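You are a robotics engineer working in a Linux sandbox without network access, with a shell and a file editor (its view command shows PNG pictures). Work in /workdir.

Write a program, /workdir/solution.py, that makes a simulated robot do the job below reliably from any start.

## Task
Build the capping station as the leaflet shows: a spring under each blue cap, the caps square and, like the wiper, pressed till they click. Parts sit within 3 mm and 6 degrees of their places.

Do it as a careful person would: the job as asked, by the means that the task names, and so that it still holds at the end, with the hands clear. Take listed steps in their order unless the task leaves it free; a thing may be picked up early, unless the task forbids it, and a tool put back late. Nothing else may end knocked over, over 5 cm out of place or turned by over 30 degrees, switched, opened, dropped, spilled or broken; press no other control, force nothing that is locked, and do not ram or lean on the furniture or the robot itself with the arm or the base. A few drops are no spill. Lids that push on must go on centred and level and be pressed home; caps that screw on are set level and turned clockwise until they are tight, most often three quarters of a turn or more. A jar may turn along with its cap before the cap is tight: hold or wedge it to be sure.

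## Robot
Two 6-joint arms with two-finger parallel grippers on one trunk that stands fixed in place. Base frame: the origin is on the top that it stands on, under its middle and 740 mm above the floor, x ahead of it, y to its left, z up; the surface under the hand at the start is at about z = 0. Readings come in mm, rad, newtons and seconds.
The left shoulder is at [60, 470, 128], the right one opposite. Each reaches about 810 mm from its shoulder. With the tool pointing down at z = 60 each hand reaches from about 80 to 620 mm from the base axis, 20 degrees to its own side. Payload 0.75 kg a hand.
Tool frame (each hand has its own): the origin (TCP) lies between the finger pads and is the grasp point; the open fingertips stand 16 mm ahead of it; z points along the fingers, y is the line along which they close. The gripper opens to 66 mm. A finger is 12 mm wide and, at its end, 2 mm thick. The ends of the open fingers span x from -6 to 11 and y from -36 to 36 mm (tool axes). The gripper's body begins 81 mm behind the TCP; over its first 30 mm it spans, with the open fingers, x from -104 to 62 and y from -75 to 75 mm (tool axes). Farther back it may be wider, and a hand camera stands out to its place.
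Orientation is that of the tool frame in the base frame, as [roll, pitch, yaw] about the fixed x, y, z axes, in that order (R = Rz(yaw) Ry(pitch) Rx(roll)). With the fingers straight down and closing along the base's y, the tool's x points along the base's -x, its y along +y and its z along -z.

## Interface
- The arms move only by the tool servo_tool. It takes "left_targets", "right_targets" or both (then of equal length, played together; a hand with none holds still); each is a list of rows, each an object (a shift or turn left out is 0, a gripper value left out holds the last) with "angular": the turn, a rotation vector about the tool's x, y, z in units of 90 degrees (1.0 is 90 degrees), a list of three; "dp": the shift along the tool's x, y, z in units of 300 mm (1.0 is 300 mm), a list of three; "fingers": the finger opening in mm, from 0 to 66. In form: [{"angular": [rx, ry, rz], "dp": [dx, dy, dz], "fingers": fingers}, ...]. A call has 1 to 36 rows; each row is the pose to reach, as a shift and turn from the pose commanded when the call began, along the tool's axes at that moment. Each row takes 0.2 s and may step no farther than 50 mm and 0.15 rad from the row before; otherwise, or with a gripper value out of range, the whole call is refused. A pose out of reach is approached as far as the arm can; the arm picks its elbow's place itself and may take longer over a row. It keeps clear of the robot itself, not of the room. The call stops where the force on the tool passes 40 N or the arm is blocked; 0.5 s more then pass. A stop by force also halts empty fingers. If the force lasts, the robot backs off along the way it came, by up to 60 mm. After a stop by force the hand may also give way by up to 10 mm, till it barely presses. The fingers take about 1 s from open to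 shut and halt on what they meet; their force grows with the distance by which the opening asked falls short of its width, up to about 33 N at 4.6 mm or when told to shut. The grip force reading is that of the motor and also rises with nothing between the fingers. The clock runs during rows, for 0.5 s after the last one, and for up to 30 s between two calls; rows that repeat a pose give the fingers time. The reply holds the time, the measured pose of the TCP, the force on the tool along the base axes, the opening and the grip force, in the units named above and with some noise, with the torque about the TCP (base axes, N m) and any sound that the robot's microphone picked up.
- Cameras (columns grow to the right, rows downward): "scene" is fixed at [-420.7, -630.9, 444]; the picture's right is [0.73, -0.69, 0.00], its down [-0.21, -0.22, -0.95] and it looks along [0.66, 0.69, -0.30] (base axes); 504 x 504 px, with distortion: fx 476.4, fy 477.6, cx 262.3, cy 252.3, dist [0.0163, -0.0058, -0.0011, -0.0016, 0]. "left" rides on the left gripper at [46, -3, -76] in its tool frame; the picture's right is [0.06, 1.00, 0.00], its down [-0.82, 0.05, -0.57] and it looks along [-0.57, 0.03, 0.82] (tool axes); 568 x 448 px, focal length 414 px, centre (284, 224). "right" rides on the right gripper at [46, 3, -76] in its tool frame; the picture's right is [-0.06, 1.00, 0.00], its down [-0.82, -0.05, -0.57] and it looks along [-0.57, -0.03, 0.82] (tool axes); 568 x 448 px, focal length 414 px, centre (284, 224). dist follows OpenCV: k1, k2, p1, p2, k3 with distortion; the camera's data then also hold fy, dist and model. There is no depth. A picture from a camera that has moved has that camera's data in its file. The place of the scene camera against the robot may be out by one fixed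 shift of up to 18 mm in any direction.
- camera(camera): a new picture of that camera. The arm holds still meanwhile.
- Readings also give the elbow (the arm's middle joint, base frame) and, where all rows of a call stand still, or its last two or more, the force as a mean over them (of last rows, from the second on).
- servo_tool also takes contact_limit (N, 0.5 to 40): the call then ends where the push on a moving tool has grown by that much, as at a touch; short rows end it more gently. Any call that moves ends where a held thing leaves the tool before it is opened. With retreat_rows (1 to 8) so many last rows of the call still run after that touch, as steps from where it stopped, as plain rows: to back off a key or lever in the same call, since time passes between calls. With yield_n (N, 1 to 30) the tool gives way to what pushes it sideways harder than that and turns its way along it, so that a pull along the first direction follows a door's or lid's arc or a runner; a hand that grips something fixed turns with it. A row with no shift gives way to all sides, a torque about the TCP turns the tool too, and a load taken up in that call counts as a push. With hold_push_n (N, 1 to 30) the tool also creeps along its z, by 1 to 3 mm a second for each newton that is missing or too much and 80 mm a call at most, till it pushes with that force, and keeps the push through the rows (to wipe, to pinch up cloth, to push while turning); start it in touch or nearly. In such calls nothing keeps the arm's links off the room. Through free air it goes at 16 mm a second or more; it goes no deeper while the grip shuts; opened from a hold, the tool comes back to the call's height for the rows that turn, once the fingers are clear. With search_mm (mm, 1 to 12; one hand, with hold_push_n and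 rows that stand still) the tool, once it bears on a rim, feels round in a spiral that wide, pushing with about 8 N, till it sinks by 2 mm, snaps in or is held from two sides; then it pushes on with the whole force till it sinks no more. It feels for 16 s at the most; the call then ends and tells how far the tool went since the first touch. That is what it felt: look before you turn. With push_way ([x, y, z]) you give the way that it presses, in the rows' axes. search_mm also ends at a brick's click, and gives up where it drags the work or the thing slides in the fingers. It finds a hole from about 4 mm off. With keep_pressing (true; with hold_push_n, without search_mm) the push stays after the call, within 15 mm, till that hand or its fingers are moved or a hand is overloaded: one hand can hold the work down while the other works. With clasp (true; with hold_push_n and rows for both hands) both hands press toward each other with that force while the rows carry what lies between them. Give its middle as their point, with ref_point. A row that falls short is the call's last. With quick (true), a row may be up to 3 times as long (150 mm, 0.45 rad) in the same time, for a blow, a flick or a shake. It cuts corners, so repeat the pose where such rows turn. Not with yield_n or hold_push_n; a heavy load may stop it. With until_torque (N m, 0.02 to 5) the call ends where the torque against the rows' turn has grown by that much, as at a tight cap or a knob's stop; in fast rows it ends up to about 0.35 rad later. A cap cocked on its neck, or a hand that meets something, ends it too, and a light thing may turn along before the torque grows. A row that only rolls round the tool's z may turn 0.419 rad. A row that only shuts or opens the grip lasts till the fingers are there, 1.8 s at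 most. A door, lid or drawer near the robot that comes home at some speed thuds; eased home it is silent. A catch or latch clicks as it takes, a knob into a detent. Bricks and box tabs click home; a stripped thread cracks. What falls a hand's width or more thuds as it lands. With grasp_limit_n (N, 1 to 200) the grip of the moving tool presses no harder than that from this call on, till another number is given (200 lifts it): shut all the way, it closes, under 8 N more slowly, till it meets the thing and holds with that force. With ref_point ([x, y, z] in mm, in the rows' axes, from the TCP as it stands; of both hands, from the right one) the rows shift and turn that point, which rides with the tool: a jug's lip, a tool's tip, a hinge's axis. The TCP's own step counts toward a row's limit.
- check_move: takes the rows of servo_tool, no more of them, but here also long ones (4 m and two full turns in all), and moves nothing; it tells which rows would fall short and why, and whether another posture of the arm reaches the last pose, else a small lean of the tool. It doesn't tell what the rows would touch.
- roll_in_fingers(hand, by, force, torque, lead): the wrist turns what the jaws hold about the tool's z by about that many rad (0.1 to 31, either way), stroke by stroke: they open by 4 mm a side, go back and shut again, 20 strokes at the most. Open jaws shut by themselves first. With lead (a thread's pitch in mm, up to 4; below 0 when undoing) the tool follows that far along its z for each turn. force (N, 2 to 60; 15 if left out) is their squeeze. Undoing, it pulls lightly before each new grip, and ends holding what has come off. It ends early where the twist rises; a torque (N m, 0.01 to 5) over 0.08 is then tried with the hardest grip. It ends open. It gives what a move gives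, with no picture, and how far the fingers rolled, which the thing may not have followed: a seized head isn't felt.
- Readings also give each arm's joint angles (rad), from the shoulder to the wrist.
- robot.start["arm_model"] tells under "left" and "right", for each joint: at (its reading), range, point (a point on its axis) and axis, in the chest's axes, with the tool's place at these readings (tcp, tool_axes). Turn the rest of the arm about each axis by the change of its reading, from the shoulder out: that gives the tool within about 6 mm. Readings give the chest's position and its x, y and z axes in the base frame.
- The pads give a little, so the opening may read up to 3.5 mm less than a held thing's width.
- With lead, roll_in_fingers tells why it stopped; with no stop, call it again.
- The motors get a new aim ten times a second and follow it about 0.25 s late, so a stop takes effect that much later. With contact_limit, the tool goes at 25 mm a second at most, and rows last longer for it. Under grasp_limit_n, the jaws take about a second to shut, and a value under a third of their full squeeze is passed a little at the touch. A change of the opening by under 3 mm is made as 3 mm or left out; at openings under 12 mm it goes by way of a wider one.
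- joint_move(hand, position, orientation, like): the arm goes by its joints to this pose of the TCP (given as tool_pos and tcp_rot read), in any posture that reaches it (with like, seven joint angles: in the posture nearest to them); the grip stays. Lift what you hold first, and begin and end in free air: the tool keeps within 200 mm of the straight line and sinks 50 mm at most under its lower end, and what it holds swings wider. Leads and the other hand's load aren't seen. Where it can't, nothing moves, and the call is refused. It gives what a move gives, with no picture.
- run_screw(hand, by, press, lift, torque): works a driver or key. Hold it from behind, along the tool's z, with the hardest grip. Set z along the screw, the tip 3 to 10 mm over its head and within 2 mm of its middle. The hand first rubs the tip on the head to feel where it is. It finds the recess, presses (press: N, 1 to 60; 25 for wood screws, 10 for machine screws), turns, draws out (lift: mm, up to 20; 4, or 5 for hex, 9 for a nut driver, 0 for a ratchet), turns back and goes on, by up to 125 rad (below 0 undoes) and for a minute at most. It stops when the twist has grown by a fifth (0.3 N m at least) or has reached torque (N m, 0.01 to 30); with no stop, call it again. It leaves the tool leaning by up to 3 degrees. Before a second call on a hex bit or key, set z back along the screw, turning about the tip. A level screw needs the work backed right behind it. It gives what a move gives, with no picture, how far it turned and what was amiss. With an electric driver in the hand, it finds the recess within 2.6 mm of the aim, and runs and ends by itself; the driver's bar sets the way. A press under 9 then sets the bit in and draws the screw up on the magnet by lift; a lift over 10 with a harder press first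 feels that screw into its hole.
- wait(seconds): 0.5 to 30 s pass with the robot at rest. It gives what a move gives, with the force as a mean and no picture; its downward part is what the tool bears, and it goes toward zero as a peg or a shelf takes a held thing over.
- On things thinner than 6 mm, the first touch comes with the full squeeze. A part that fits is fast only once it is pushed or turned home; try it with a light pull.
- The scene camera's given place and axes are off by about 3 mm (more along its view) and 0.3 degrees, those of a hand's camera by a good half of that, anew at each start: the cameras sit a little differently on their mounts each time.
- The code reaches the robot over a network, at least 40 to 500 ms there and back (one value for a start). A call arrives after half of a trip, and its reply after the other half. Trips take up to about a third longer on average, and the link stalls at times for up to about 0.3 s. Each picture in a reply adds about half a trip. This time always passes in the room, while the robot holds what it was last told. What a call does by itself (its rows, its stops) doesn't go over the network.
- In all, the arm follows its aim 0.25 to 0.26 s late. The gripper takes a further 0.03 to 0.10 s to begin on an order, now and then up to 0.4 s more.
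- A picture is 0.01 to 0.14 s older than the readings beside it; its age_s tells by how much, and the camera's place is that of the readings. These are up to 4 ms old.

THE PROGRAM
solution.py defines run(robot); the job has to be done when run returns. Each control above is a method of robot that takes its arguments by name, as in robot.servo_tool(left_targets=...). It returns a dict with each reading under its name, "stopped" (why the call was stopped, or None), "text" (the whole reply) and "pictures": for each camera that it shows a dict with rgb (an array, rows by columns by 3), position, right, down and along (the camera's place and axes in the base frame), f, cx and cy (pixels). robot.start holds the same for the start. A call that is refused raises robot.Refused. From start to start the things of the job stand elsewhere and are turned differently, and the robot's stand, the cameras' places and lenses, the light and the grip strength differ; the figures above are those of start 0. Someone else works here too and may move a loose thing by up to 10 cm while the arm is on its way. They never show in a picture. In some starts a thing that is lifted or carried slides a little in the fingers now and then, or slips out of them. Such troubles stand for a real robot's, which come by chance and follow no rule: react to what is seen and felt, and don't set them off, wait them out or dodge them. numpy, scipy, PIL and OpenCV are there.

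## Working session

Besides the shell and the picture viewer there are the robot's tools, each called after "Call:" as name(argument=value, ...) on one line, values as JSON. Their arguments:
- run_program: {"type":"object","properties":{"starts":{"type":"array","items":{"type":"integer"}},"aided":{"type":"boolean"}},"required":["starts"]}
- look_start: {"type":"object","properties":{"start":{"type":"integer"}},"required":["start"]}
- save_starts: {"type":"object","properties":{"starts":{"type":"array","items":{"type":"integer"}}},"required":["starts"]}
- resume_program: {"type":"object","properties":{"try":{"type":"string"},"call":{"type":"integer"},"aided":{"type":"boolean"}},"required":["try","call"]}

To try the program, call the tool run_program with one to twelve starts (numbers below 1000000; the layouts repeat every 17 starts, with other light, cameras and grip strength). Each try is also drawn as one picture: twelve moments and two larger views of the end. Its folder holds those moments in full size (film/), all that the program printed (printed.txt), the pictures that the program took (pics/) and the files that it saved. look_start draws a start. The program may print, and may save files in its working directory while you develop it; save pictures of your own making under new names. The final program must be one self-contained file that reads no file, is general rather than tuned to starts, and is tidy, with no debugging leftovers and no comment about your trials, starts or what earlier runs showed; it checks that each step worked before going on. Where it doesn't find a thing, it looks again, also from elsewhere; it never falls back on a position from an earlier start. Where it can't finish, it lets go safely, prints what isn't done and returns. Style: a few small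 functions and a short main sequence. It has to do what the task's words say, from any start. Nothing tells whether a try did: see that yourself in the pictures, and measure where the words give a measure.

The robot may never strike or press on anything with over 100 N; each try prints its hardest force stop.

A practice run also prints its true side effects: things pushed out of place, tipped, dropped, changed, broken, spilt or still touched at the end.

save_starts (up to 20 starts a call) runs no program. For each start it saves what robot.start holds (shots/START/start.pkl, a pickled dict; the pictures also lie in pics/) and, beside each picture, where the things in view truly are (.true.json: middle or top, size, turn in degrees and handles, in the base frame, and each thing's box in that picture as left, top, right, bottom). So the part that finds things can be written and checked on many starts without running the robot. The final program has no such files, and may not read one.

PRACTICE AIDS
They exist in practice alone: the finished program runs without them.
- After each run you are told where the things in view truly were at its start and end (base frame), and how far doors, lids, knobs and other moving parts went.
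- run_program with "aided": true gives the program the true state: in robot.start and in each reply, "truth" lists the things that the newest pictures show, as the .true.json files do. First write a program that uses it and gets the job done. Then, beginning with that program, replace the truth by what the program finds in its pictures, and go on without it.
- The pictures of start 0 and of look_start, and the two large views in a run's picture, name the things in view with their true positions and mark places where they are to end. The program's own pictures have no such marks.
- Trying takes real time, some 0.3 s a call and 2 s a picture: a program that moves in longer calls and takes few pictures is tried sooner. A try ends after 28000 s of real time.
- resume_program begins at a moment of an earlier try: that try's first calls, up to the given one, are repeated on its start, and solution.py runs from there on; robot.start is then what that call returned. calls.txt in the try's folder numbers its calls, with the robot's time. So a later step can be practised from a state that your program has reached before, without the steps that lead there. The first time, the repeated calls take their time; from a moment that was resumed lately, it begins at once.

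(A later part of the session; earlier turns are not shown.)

```bash
cd /workdir && wc -l src/*.py && ls dev tmp | head -100
```

```text
   69 src/a_geom.py
  121 src/b_shapes.py
   93 src/c_parts.py
  182 src/d_vision.py
   46 src/e_arm0.py
  110 src/e_arm1.py
   62 src/f_calib.py
   89 src/g_room.py
   92 src/h_detect.py
  141 src/i_station0.py
  231 src/j_handling.py
  168 src/k_build.py
 1404 total
dev:
aid.py
armx.py
ba_finger.py
ba_part.py
ba_plate.py
base0.py
cal0.py
cal1.py
dv.py
exp1.py
exp10.py
exp11.py
exp12.py
exp13.py
exp2.py
exp3.py
exp4.py
exp5.py
exp6.py
exp7.py
exp8.py
exp9.py
kin.py
lag.py
log.py
mk.sh
p.sh
rd.py
vis0.py

tmp:
a.png
b.png
cal0.py
cal_010_start17.pkl
cal_011_start18.pkl
cal_011_start20.pkl
cal_011_start24.pkl
cal_011_start27.pkl
cal_011_start29.pkl
cal_011_start31.pkl
cal_016_start2.pkl
cal_019_start38.pkl
cal_019_start39.pkl
cal_019_start40.pkl
cal_019_start42.pkl
cal_019_start43.pkl
cal_019_start45.pkl
cal_019_start47.pkl
cal_019_start49.pkl
cal_019_start50.pkl
closeups.pkl
cols.pkl
crops.py
lefts0.png
lefts1.png
list.py
log.pkl
mock.py
mont.py
o.txt
o0.txt
o1.txt
oldcal
plate.pkl
scenes0.png
scenes1.png
scenes2.png
st.py
t1.py
t10.py
t11.py
t12.py
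t13.py
t14.py
t15.py
t16.py
t17.py
t18.py
t19.py
t2.py
t20.py
t21.py
t22.py
t23.py
t24.py
t25.py
t26.py
t27.py
t28.py
t29.py
t3.py
t30.py
t31.py
t32.py
t33.py
t34.py
t35.py
t36.py
```

```bash
cd /workdir && cat src/a_geom.py src/b_shapes.py src/c_parts.py
```

```text
"""Builds the capping station with two arms, guided by their hand cameras. Units: mm, rad, N."""
import collections
import contextlib
import functools
import itertools

import cv2
import numpy as np
from scipy.optimize import least_squares
from scipy.spatial.transform import Rotation


class Trouble(Exception):
    """A step did not work out, but may at another try."""


class Stuck(Exception):
    """The job cannot go on."""


# ---------------------------------------------------------------- poses (4 x 4 matrices)

def pose(shift=(0, 0, 0), turn=(0, 0, 0)):
    """The pose with this origin and this rotation vector."""
    m = np.eye(4)
    m[:3, :3] = cv2.Rodrigues(np.array(turn, float))[0]
    m[:3, 3] = shift
    return m


def shift(x=0.0, y=0.0, z=0.0):
    return pose((x, y, z))


def about_y(angle):
    return pose(turn=(0, angle, 0))


def about_z(angle):
    return pose(turn=(0, 0, angle))


def inv(m):
    out = np.eye(4)
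    out[:3, :3] = m[:3, :3].T
    out[:3, 3] = -m[:3, 3] @ m[:3, :3]
    return out


def apply(m, points):
    return np.asarray(points) @ m[:3, :3].T + m[:3, 3]


def twist(m):
    """Shift and rotation vector of a pose, as six numbers."""
    return np.r_[m[:3, 3], Rotation.from_matrix(m[:3, :3]).as_rotvec()]


def untwist(v):
    return pose(v[:3], v[3:])


def yaw_of(m):
    return np.arctan2(m[1, 0], m[0, 0])


norm = np.linalg.norm
deg = np.radians
DOWN = about_y(np.pi)


# ---------------------------------------------------------------- shapes

def prism(outline, low, high, edges="", solid=True, radius=None):
    """An upright prism. Edges that show in pictures: t top, b bottom, s sides."""
    return dict(outline=np.array(outline, float), low=low, high=high, edges=edges, solid=solid, radius=radius)


def box(size, low, high, at=(0, 0), edges="tbs", solid=True):
    return prism(np.array([(1, 1), (-1, 1), (-1, -1), (1, -1)]) * size / 2 + at, low, high, edges, solid)


def rod(radius, low, high, at=(0, 0), edges="tbs", solid=True):
    angles = np.arange(16) * np.pi / 8
    return prism(1.013 * radius * np.c_[np.cos(angles), np.sin(angles)] + at, low, high, edges, solid, radius)


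def teeth(count, root, tip, high):
    angles = (np.arange(count)[:, None] + (-0.36, -0.13, 0.13, 0.36)).ravel() * 2 * np.pi / count
    radii = np.tile((root, tip, tip, root), count)
    return prism(np.c_[radii * np.cos(angles), radii * np.sin(angles)], 0, high, "t", False)


def frame(size, wall, low, high, at=(0, 0), outer="tbs", inner="tb"):
    """Four walls round an opening."""
    (sx, sy), (x, y) = size, at
    prisms = [box(size, low, high, at, outer, False),
              box((sx - 2 * wall, sy - 2 * wall), low, high, at, inner, False)]
    for side in (1, -1):
        prisms.append(box((wall, sy), low, high, (x + side * (sx - wall) / 2, y), ""))
        prisms.append(box((sx, wall), low, high, (x, y + side * (sy - wall) / 2), ""))
    return prisms


def along(a, b, step):
    count = max(1, int(norm(np.subtract(b, a)) / step + 0.4))
    return a + np.outer((np.arange(count) + 0.5) / count, np.subtract(b, a))


class Shape:
    """A thing made of upright prisms: edges to find in pictures, and solids that hide and obstruct."""

    def __init__(self, prisms, step=2.0):
        self.prisms, self.step = prisms, step
        self.lines, self.solids, self.balls, corners = [], [], [], []
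        for p in prisms:
            bottom, top = (np.c_[p["outline"], np.full(len(p["outline"]), p[k])] for k in ("low", "high"))
            corners += [bottom, top]
            for key, ring in (("b", bottom), ("t", top)):
                if key in p["edges"]:
                    self.lines += zip(ring, np.roll(ring, -1, 0))
            if "s" in p["edges"] and not p["radius"]:
                self.lines += zip(bottom, top)
            if p["solid"]:
                out = np.cross(np.roll(top, -1, 0) - top, (0, 0, 1))
                out /= norm(out, axis=1, keepdims=True)
                self.solids.append(np.vstack([np.c_[out, -(out * top).sum(1)],
                                              (0, 0, 1, -p["high"]), (0, 0, -1, p["low"])]))
                middle = (bottom + top).mean(0) / 2
                self.balls.append((middle, norm(top - middle, axis=1).max()))
        self.corners = np.vstack(corners)
        self.middle = (self.corners.min(0) + self.corners.max(0)) / 2
        self.size = np.ptp(self.corners, axis=0)
        self.points, self.ways = self.sample(self.lines)

    def sample(self, lines):
        rows = [np.r_[p, (b - a) / norm(b - a)] for a, b in lines for p in along(a, b, self.step)]
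        return np.hsplit(np.reshape(rows, (-1, 6)), 2)

    def edges(self, eye):
        """Points on the edges, and on the outlines of round prisms as seen from the eye."""
        lines = []
        for p in self.prisms:
            middle = p["outline"].mean(0)
            dx, dy = eye[:2] - middle
            if p["radius"] and "s" in p["edges"] and np.hypot(dx, dy) > 1.5 * p["radius"]:
                for side in (1, -1):
                    angle = np.arctan2(dy, dx) + side * np.arccos(p["radius"] / np.hypot(dx, dy))
                    foot = middle + p["radius"] * np.array([np.cos(angle), np.sin(angle)])
                    lines.append((np.r_[foot, p["low"]], np.r_[foot, p["high"]]))
        points, ways = self.sample(lines)
        return np.vstack([self.points, points]), np.vstack([self.ways, ways])

    def hides(self, points, eye, margin):
        """Whether the solids, grown by the margin, stand between each point and the eye."""
        hidden, rays = np.zeros(len(points), bool), (points - eye) / norm(points - eye, axis=1, keepdims=True)
        for planes, (middle, radius) in zip(self.solids, self.balls):
            near = (rays @ (middle - eye)) ** 2 > norm(middle - eye) ** 2 - (radius + 2 * abs(margin)) ** 2
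            if near.any():
                rate = (eye - points[near]) @ planes[:, :3].T
                cross = (margin - points[near] @ planes[:, :3].T - planes[:, 3]) / np.where(abs(rate) < 1e-9, 1e-9, rate)
                hidden[near] |= np.where(rate < 0, cross, 0).max(1) < np.where(rate > -1e-9, cross, 1).min(1)
        return hidden

    def distance(self, points):
        return np.min([(points @ s[:, :3].T + s[:, 3]).max(1) for s in self.solids], axis=0)


class Thing:
    """A shape at a place in the room."""

    def __init__(self, shape, place):
        self.shape, self.pose = shape, place

    @property
    def middle(self):
        return apply(self.pose, self.shape.middle)

    def hides(self, points, eye, margin):
        into = inv(self.pose)
        return self.shape.hides(apply(into, points), apply(into, eye), margin)

    def distance(self, points):
        """How far the points are from it; a lower bound for those that are far away."""
        local = apply(inv(self.pose), np.reshape(points, (-1, 3)))
        gaps = (abs(local - self.shape.middle) - self.shape.size / 2).max(1)
        near = gaps < 40
        if near.any():
            gaps[near] = self.shape.distance(local[near])
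        return gaps


# ---------------------------------------------------------------- the station and its parts
# The plate's frame: x away from the label, y toward the tray, z up from the table.

PLATE = Shape([
    box((127.5, 255.4), 0, 5.3, edges="t"), box((98.5, 223.4), 5.3, 10),
    box((10.2, 80.3), 5.3, 5.6, (-56.8, 55), "t"),                                          # label
    *frame((63, 47), 3.1, 10, 28.5, (8, 82)), *frame((47, 19), 3.2, 10, 18.8, (8, 38)),    # tray, slot
    *[rod(7, 10, 18.3, (12, y)) for y in (9, -97)], *[rod(3, 18.3, 36.2, (12, y)) for y in (9, -97)],
    rod(3, 10, 28.1, (-28, -44)), rod(11, 10, 16, (-30, -74.5), ""),                        # gear pin, idler
    rod(12.3, 17.6, 33.4, (-35, -90.6)), box((7.2, 7.2), 10, 32, (-35, -106.8), "s"),       # motor
    *[rod(3.4, 5.3, 7.4, (x, y), "t") for x in (55.2, -55.2) for y in (120, -120)],         # screws
    *[box((7.5, 1.5), 10, 13.1, (45.8, y), "t") for y in range(-92, 49, 20)]], 3.0)        # ribs

PEGS = (36, 12, -12, -36)
LEAFLET_WIDTH, LEAFLET_SECTION = 420, [(0, 0), (194, 0), (141, 265)]

# Colours, as the least and the greatest redness, blueness and lightness. Steel is told by its glints instead.
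ORANGE, RED = ((0.28, -9, -2), (9, -0.42, 9)), ((0.5, -0.42, -9), (9, 9, 9))
TEAL, BLUE = ((-9, -9, -9), (-0.4, 0.15, 9)), ((-9, 0.28, -9), (-0.1, 9, 9))
WHITE, STEEL = ((-0.08, -0.14, 0.12), (0.1, 0.04, 9)), None
POSTURES = np.eye(4), about_y(np.pi / 2), pose(turn=(np.pi / 2, 0, 0)), about_y(np.pi)  # upright, on a side, upturned


class Kind:
    """A sort of part. Its own frame lies under its middle, and along the plate's once it is seated."""

    def __init__(self, name, colour, shape, widths, height=0, depth=0,
                 postures=4, round_=False, clicks=False, squeeze=200):
        self.name, self.colour, self.shape, self.postures = name, colour, shape, POSTURES[:postures]
        self.round, self.clicks, self.squeeze = round_, clicks, squeeze
        self.widths = widths    # the width between the fingers, for each of its axes that they may close along
        self.height = height    # where the fingers hold it
        self.depth = depth      # how far it slides down onto its seat
        self.turns = [about_z(a) for a in np.arange(0, 2 * np.pi, np.pi / (12 if round_ else 1))]


GEAR = Kind("gear", ORANGE, Shape([teeth(20, 16.1, 18.1, 7), rod(17.5, 0, 7, edges=""), rod(7.5, 7, 22),
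                                   rod(3.15, 0, 22, edges="t", solid=False)]), dict(y=15), 15.5, 19, round_=True)
PAD = Kind("pad", WHITE, Shape([box((55.9, 39.9), 0, 32.4)]), dict(y=40), 26.5, 18.5, postures=3, squeeze=6)
FUNNEL = Kind("funnel", TEAL, Shape([box((63.2, 47.3), 0, 18.2), *frame((44, 28), 3.17, 18.2, 29.1, inner="t")]),
              dict(y=47), 10, 14.5)
WIPER = Kind("wiper", RED, Shape([box((39.7, 11.8), -0.3, 20.6),
                                  *[box((33.8, 2.6), 20.6, 31, (0, y), "b") for y in (3, -3)],
                                  *[box((33.8, 0.1), 31, 32.2, (0, y), "t", False) for y in (3, -3)]], 1.5),
             dict(x=40, y=12), 17, 9, clicks=True)
SLED = Kind("sled", WHITE, Shape([box((40, 124), 0.4, 11.6), *[rod(3.35, 0, 11.6, (0, y), "t", False) for y in (53, -53)],
                                  *[rod(3.45, 11.6, 32.9, (0, y), "bs") for y in PEGS],
                                  *[rod(2.2, 32.9, 33.9, (0, y), "t") for y in PEGS]]), dict(x=40), 8, 18.5)
SPRING = Kind("spring", STEEL, Shape([rod(5.55, 1.2, 14.8), rod(4.45, 1.2, 14.8, edges="t", solid=False),
                                      rod(6, 0, 15.4, edges="", solid=False)], 1.2),
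              dict(y=12, z=15), 9.5, 22, postures=2, round_=True)
CAP = Kind("cap", BLUE, Shape([box((27.6, 17.6), 0, 12), *frame((24.5, 14.5), 2.17, 12, 16.7, inner="b")], 1.5),
           dict(x=28, y=18), 8, 7, clicks=True)
STRIP = Kind("peg strip", ORANGE, Shape([box((36, 180), 0, 10),
                                         *[rod(3, 10, 15.5, (0, y), "ts") for y in (67.5, 22.5, -22.5, -67.5)]], 3.0),
             {}, postures=1)
KINDS = GEAR, STRIP, PAD, FUNNEL, WIPER, SLED, CAP, SPRING
COLOURS = ORANGE, WHITE, TEAL, RED, BLUE, STEEL

# The leaflet's steps: each part, and its seat on the plate.
STEPS = [(GEAR, shift(-28, -44, 10)), (PAD, shift(8, 82, 10)), (FUNNEL, shift(8, 82, 29.7)), (WIPER, shift(8, 38, 10)),
         (SLED, shift(12, -44, 18.7)), *[(SPRING, shift(12, y - 44, 30.5)) for y in PEGS],
         *[(CAP, shift(12, y - 44, 45.7)) for y in PEGS]]


class Part(Thing):
    def __init__(self, kind, place):
        super().__init__(kind.shape, place)
        self.kind, self.grip = kind, None  # the grip is its pose in the frame of the tool that holds it

    def outline(self):
        """Points on it in the tool frame."""
        return apply(self.grip, np.vstack([self.shape.points[::5], self.shape.corners[::3]]))


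def rested(shape, place, floor=0.0):
    """The nearest pose in which the shape rests flat on a level floor."""
    axis = abs(place[2, :3]).argmax()
    up, middle = place[:3, axis] * np.sign(place[2, axis]), shape.middle
    pivot = np.cross(up, (0, 0, 1))
    level = pose(turn=pivot * np.arcsin(norm(pivot)) / (norm(pivot) + 1e-9)) @ place
    level = pose(apply(place, middle) - apply(level, middle)) @ level
    return shift(z=floor - apply(level, shape.corners)[:, 2].min()) @ level


def joined(station, part):
    """The station with this upright part built in."""
    place = inv(station.pose) @ part.pose
    prisms = [dict(p, outline=p["outline"] @ place[:2, :2].T + place[:2, 3],
                   low=p["low"] + place[2, 3], high=p["high"] + place[2, 3]) for p in part.shape.prisms]
    return Thing(Shape(station.shape.prisms + prisms, 2.5), station.pose)
```

```bash
cd /workdir && cat src/d_vision.py src/e_arm0.py src/e_arm1.py
```

```text
# ---------------------------------------------------------------- fitting shapes to pictures

FOCUS, CENTRE, PICTURE = 414.1, np.array([283.5, 223.5]), np.array([568, 448])
BORDER = 60
TABLE_COLOUR = np.array([0.175, -0.25])  # log(red / green) and log(blue / green) under white light
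# A finger's outline in the tool frame, less half the opening: outer edge, tip, inner edge.
FINGER = np.array([(23.8, 29.5, -55.5), (8.41, 0.55, 17.28), (-1.67, 0.24, 16.52), (-34.3, 8.5, -82.7)])


def project(points):
    return points[..., :2] / np.maximum(points[..., 2:], 1.0) * FOCUS + CENTRE


def finger_outlines(opening):
    return [(FINGER + (0, opening / 2, 0)) * (1, side, 1) for side in (1, -1)]


class View:
    """A picture from a hand's camera, with the joint readings at which it was taken."""

    def __init__(self, arm, rgb):
        self.arm, self.rgb, self.joints, self.opening = arm, rgb, arm.joints, arm.opening
        self.image = cv2.GaussianBlur(np.sqrt(rgb.astype(np.float32) + 8), (0, 0), 0.7)
        fingers = np.zeros(rgb.shape[:2], np.uint8)
        for outline in finger_outlines(self.opening):
            cv2.fillPoly(fingers, [project(apply(inv(arm.mount), outline)).round().astype(np.int32)], 1)
        self.free = cv2.dilate(fingers, np.ones((9, 9))) == 0

    @property
    def tool(self):
        return self.arm.tool(self.joints)

    @property
    def camera(self):
        return self.tool @ self.arm.mount

    def strengths(self):
        """The strength of edges at each pixel, for eight directions of their normal, with a wide border."""
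        gx, gy = (cv2.Sobel(self.image, -1, *axis, scale=1 / 8) for axis in ((1, 0), (0, 1)))
        slopes = np.array([norm(gx * np.cos(a) + gy * np.sin(a), axis=2) for a in np.arange(8) * np.pi / 8], np.float32)
        strengths = slopes / (slopes + 0.6) * slopes / (slopes.max(0) + 1e-6)
        maps = [np.where(self.free, cv2.dilate(s, np.ones((2, 2))), 0.25) for s in strengths]
        return np.pad(maps, ((0, 0), (BORDER, BORDER), (BORDER, BORDER)), constant_values=0.25).astype(np.float16)

    def logs(self):
        return np.log(cv2.GaussianBlur(self.rgb.astype(np.float32), (0, 0), 1.0) + 6).transpose(2, 0, 1)

    def table_tint(self):
        r, g, b = self.logs
        tan = self.free & (r - b > 0.28) & (r - b < 0.8) & (r > g) & (g > 3.5)
        return np.c_[(r - g)[tan], (b - g)[tan]][::50]

    def colours(self):
        """Redness and blueness (0 for grey), lightness (0 for the table's), and where the table shows."""
        r, g, b = self.logs
        red, blue = r - g - self.arm.tint[0], b - g - self.arm.tint[1]
        table = self.free & (np.hypot(red - TABLE_COLOUR[0], blue - TABLE_COLOUR[1]) < 0.13)
        return red, blue, g - (np.percentile(g[table], 70) if table.sum() > 500 else 4.8), table

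    def pixels(self, points):
        return project(apply(inv(self.camera), points))

    def shows(self, pixels):
        inside = ((pixels > 4) & (pixels < PICTURE - 5)).all(1)
        column, row = np.where(inside[:, None], pixels, 0).round().astype(int).T
        return inside & self.free[row, column]

    def ground(self, pixels, height=0.0):
        """Where the rays of these pixels meet a level plane."""
        camera, pixels = self.camera, np.reshape(pixels, (-1, 2))
        rays = np.c_[(pixels - CENTRE) / FOCUS, np.ones(len(pixels))] @ camera[:3, :3].T
        return camera[:3, 3] + rays * (height - camera[2, 3]) / np.minimum(rays[:, 2:], -0.05)


def visible_edges(view, shape, place, others):
    """The shape's edge points that show in the view, their pixels and the edges' normals there."""
    camera = view.camera
    seen = inv(camera) @ place
    eye = inv(seen)[:3, 3]
    points, ways = shape.edges(eye)
    local = apply(seen, points)
    pixels = project(local)
    run = project(apply(seen, points + 0.1 * ways)) - pixels
    length = norm(run, axis=1)
    keep = (local[:, 2] > 20) & view.shows(pixels) & (length * local[:, 2] > 0.025 * FOCUS)
    keep[keep] = ~shape.hides(points[keep], eye, -0.25)
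    for other in others:
        keep[keep] = ~other.hides(apply(place, points[keep]), camera[:3, 3], 0.7)
    return points[keep], pixels[keep], run[keep, ::-1] * (1, -1) / length[keep, None]


def edge_peaks(image, pixels, normals, reach):
    """Offsets and strengths (0 to 1) of the picture's edges along each normal."""
    offsets = np.arange(-reach - 1, reach + 1.01, 0.5)
    profile = 0
    for aside in (-1.5, 0, 1.5):
        grid = (pixels + aside * normals[:, ::-1] * (1, -1))[:, None] + offsets[:, None] * normals[:, None]
        profile = profile + cv2.remap(image, grid.astype(np.float32), None, cv2.INTER_LINEAR,
                                      borderMode=cv2.BORDER_REPLICATE).reshape(len(pixels), len(offsets), -1)
    slope = norm(profile[:, 4:] - profile[:, :-4], axis=2) / 6
    before, here, after = slope[:, :-2], slope[:, 1:-1], slope[:, 2:]
    peak = (here >= before) & (here > after) & (here > 0.15)
    finer = 0.25 * (before - after) / np.minimum(before - 2 * here + after, -1e-6)
    return offsets[3:-3] + finer.clip(-0.5, 0.5), np.where(peak, here / (here + 0.6), 0)


def edge_terms(seen, points, pixels, normals, offsets, strengths, blur):
    """For each edge point: its slope against the pose, its miss in pixels, and its weight."""
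    local = apply(seen, points)
    misses = offsets - ((project(local) - pixels) * normals).sum(1, keepdims=True)
    weights = strengths * np.exp(-0.5 * (misses / blur) ** 2)
    best = np.arange(len(points)), weights.argmax(1)
    pull = np.c_[normals, -(normals * local[:, :2]).sum(1) / local[:, 2]] * FOCUS / local[:, 2:] @ seen[:3, :3]
    return np.c_[pull, np.cross(points, pull)], misses[best], weights[best]


def fit(shape, guess, views, spread, reaches=(12, 6, 3), others=()):
    """Moves a shape onto its edges in the views. Gives its pose and the share of edges that match.

    The spread tells how far the guess may be off: six numbers, as a twist in the shape's frame.
    """
    place, prior = guess, np.diag(1 / np.square(spread))
    for reach in reaches:
        found = []
        for view in views:
            points, pixels, normals = visible_edges(view, shape, place, others)
            if len(points) >= 8:
                found.append((inv(view.camera), points, pixels, normals,
                              *edge_peaks(view.image, pixels, normals, reach)))
        if not found:
            return place, 0.0
        for blur in np.geomspace(reach / 2, max(reach / 6, 0.7), 5):
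            terms = [edge_terms(into @ place, *rest, blur) for into, *rest in found]
            slopes, misses, weights = (np.concatenate(t) for t in zip(*terms))
            weighted = slopes.T * weights / (1 + blur ** 2)
            step = np.linalg.solve(weighted @ slopes + prior, weighted @ misses - prior @ twist(inv(guess) @ place))
            place = place @ untwist(step)
    return place, np.mean((abs(misses) < 1) & (weights > 0))


def search(shape, guesses, view, reach, others=(), count=3):
    """Slides each guess over the table by up to so many pixels. Gives those that meet the most edges."""
    results = []
    for guess in guesses:
        points, pixels, normals = visible_edges(view, shape, guess, others)
        if len(points) < 15:
            continue
        total = np.zeros((2 * reach + 1, 2 * reach + 1), np.float32)
        bins = np.round(np.arctan2(normals[:, 1], normals[:, 0]) * 8 / np.pi).astype(int) % 8
        for k, (column, row) in zip(bins, np.ceil(pixels).astype(int) + BORDER - reach):
            total += view.strengths[k, row:row + len(total), column:column + len(total)]
        row, column = np.unravel_index(total.argmax(), total.shape)
        middle = apply(guess, points.mean(0))
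        moved = view.ground(view.pixels(middle) + (column - reach, row - reach), middle[2])[0]
        results.append(((total.max() - 0.25 * len(points)) / len(points) ** 0.75, pose(moved - middle) @ guess))
    return [place for _, place in sorted(results, key=lambda r: -r[0])[:count]]


def locate(shape, guesses, views, reach, spread, others=()):
    """The best fit that a search in any of the views leads to, and its share of matching edges."""
    fits = [fit(shape, guess, views, spread, (5, 3), others)
            for view in views for guess in search(shape, guesses, view, reach, others)]
    return max(fits, key=lambda f: f[1], default=(guesses[0], 0.0))


def blobs(mask, smallest, joined=5):
    """The outlines of the mask's patches, largest first."""
    mask = cv2.morphologyEx(mask.astype(np.uint8), cv2.MORPH_OPEN, np.ones((2, 2)))
    mask = cv2.morphologyEx(mask, cv2.MORPH_CLOSE, cv2.getStructuringElement(cv2.MORPH_ELLIPSE, (joined, joined)))
    outlines = cv2.findContours(mask, cv2.RETR_EXTERNAL, cv2.CHAIN_APPROX_NONE)[0]
    return [o[:, 0] for o in sorted(outlines, key=cv2.contourArea, reverse=True) if cv2.contourArea(o) >= smallest]


def footprint(points):
    """Pose (x along the short side), width and length of the least rectangle round the points."""
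    middle, (a, b), angle = cv2.minAreaRect(points[:, :2].astype(np.float32))
    return pose((*middle, 0), (0, 0, deg(angle + 90 * (a > b)))), min(a, b), max(a, b)


# ---------------------------------------------------------------- the arms

UPPER_ARM, ELBOW_SET, FOREARM, HAND = 300.0, 59.5, 300.0, 199.8
JOINT_LOW = np.array([-3.0, -1.7, 0.42, -2.0, 0.2, -2.97])
JOINT_HIGH = np.array([3.0, 1.15, 3.0, 2.0, 2.14, 2.97])


def reading(reply, hand):
    return pose(reply[hand + "_tool_pos"], Rotation.from_euler("xyz", reply[hand + "_tcp_rot"]).as_rotvec())


class Kinematics:
    """An arm's geometry, with the errors of its base, its joint readings and its camera's mount."""

    def __init__(self, start, hand):
        self.hand, self.side = hand, 1 if hand == "left" else -1
        self.shoulder = np.array([60.0, 470.0 * self.side, 128.0])
        self.base, self.offsets = np.eye(4), np.zeros(6)
        camera = start["pictures"][hand]
        axes = Rotation.from_matrix(np.transpose([camera[k] for k in ("right", "down", "along")]))
        self.given_mount = self.mount = inv(reading(start, hand)) @ pose(camera["position"], axes.as_rotvec())

    def elbow(self, q):
        return pose(self.shoulder, (0, 0, q[0])) @ about_y(q[1]) @ pose((ELBOW_SET, 0, UPPER_ARM), (0, q[2], 0))

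    def forward(self, q):
        return self.elbow(q) @ pose((0, 0, FOREARM), (0, 0, q[3])) @ about_y(q[4]) @ pose((0, 0, HAND), (0, 0, q[5]))

    def backward(self, tool):
        wrist = tool[:3, 3] - HAND * tool[:3, 2] - self.shoulder
        swing, out, far = np.arctan2(wrist[1], wrist[0]), np.hypot(*wrist[:2]), norm(wrist)
        link = np.hypot(UPPER_ARM, ELBOW_SET)
        upper = np.arctan2(out, wrist[2]) - np.arccos(min(1, (link ** 2 + far ** 2 - FOREARM ** 2) / (2 * link * far)))
        fore = np.arctan2(out - link * np.sin(upper), wrist[2] - link * np.cos(upper))
        lift = upper - np.arctan2(ELBOW_SET, UPPER_ARM)
        r = about_y(-fore) @ about_z(-swing) @ tool
        return np.array([swing, lift, fore - lift, np.arctan2(r[1, 2], r[0, 2]),
                         np.arccos(r[2, 2].clip(-1, 1)), np.arctan2(r[2, 1], -r[2, 0])])

    def tool(self, joints):
        return self.base @ self.forward(joints + self.offsets)

    def solve(self, tool):
        return self.backward(inv(self.base) @ tool) - self.offsets


SAG = np.array([0, -18, -11.5, 0, 2.5, 0]) / 1000  # by how much each joint's aim has to lead to bear the arm's weight
SLACK = np.array([4.5, 12.5, 8, 3, 3, 5]) / 1000   # how far each joint trails its aim, by friction
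STIFFNESS = 260e3                                  # of the shoulder and the elbow, N mm / rad


class Arm(Kinematics):
    """An arm in motion. Its joints come to rest near their goal if they are given the right aim."""

    def __init__(self, robot, hand):
        super().__init__(robot.start, hand)
        self.robot, self.held, self.clicked, self.tint, self.sag = robot, None, False, np.zeros(2), SAG
        self.aim = self.goal = self.backward(reading(robot.start, hand))
        self.read(robot.joint_move(hand=hand, position=robot.start[hand + "_tool_pos"],
                                   orientation=robot.start[hand + "_tcp_rot"]))

    def read(self, reply):
        self.joints = self.backward(reading(reply, self.hand))
        self.opening, self.push = reply[self.hand + "_opening"], reply[self.hand + "_wrist_force"][2]
        self.clicked |= "snap" in str(reply.get("heard"))

    @property
    def now(self):
        return self.tool(self.joints)

    def look(self):
        return View(self, self.robot.camera(camera=self.hand)["pictures"][self.hand]["rgb"])

    def send(self, aims, fingers=None, **options):
        """Gives the joints these aims, one a row."""
        for first in range(0, len(aims), 36):
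            batch, base = aims[first:first + 36], inv(self.forward(self.aim))
            steps = [twist(base @ self.forward(aim)) for aim in batch]
            rows = [dict(dp=list(s[:3] / 300), angular=list(s[3:] / (np.pi / 2))) for s in steps]
            if fingers is not None:
                rows[0]["fingers"] = float(fingers)
            try:
                reply = self.robot.servo_tool(**{self.hand + "_targets": rows}, **options)
            except self.robot.Refused as refusal:
                raise Trouble(f"a move was refused: {refusal}") from refusal
            self.read(reply)
            self.aim = batch[-1]
            if reply["stopped"]:
                self.aim = self.goal = self.joints
                raise Trouble(reply["stopped"])

    def aim_for(self, joints, way=0):
        """The aim that takes the joints to these positions if they get there turning this way (1 or -1)."""
        return joints + self.sag + way * SLACK

    def rows(self, start, end, pace):
        """Joint positions from start to end, at most about pace mm apart and gentle at both ends."""
        a, b = self.forward(start), self.forward(end)
        turn = abs(end - start)[[0, 3, 5]].sum() + abs((end - start)[[1, 2, 4]].sum())
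        count = int(1.6 * max(norm(a[:3, 3] - b[:3, 3]) * (1 + 0.1 * abs(end[0] - start[0])) / pace, turn / 0.13)) + 2
        return [start + (end - start) * (1 - np.cos(np.pi * i / count)) / 2 for i in range(1, count + 1)]

    def follow(self, path, fingers=None, pace=40):
        """Goes through free air along these joint positions."""
        way = np.clip((path[-1] - ([self.joints] + path)[-2]) / 0.002, -1, 1)
        stops = [self.aim, *map(self.aim_for, path[:-1]), self.aim_for(path[-1], way)]
        self.send([row for a, b in zip(stops, stops[1:]) for row in self.rows(a, b, pace)], fingers)
        self.goal = path[-1]

    def glide(self, tool, pace, **options):
        """Goes on along a straight line, slowing down. Joints that have to turn round take up their slack first."""
        start, goal = self.tool(self.goal), self.solve(tool)
        move, way = twist(inv(start) @ tool), np.clip((goal - self.goal) / 0.003, -1, 1)
        shares = np.sin(np.linspace(0, np.pi / 2, int(max(norm(move[:3]) / pace, norm(move[3:]) / 0.02)) + 3))
        aims = [self.aim_for(self.solve(start @ untwist(move * share)), way) for share in shares]
        self.send(self.rows(self.aim, aims[0], 4 * pace)[1:] + aims[1:], **options)
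        self.goal = goal

    def settle(self, tool, onward, point, tolerance):
        """Brings a point of the tool to rest exactly, with the slack taken up for going on to a second pose."""
        self.goal = self.solve(tool)
        way = np.where(self.solve(onward) - self.goal < -0.002, -1, 1)
        for attempt in range(5):
            aim, back = self.aim_for(self.goal, way), self.aim_for(self.goal, -way) - way * (0.4 * SLACK + 0.003)
            self.send(self.rows(self.aim, back, 10) + list(np.linspace(back, aim, 5)))
            miss = apply(self.now, point) - apply(tool, point)
            print("    settle", miss, (self.joints - self.goal) * 1000, (self.sag - SAG) * 1000)
            if norm(miss * (1, 1, 0.3)) < tolerance * (1 + 0.15 * attempt):
                return
            self.sag = (self.sag + 0.4 * (self.goal - self.joints)).clip(SAG - 0.008, SAG + 0.008)

    def stir(self, radius):
        """Circles the fingertips about their place with the wrist, widening out and closing in again."""
        self.send([self.aim + radius / HAND * np.sin(angle / 6) * np.array([0, 0, 0, np.cos(angle), np.sin(angle), 0])
                   for angle in np.linspace(0, 6 * np.pi, 25)[1:]])

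    def press(self, point, force):
        """Bears straight down on what a point of the tool rests on."""
        spot = self.joints + self.offsets
        levers = np.array([apply(self.forward(spot) - self.forward(spot + 1e-4 * axis), point)[2] / 1e-4
                           for axis in np.eye(6)])
        aim = self.aim_for(self.joints, np.clip(levers / 200, -1, 1)) + levers * force / STIFFNESS
        self.send(list(np.linspace(self.aim, aim, 5)[1:]))

    def relax(self):
        """Stops pushing on anything."""
        self.send(self.rows(self.aim, self.aim_for(self.joints), 5))
        self.goal = self.joints

    def rise(self, height):
        self.glide(shift(z=height) @ self.tool(self.goal), 3.5)

    def fingers(self, opening, squeeze=200):
        self.send([self.aim], opening, grasp_limit_n=squeeze)
```

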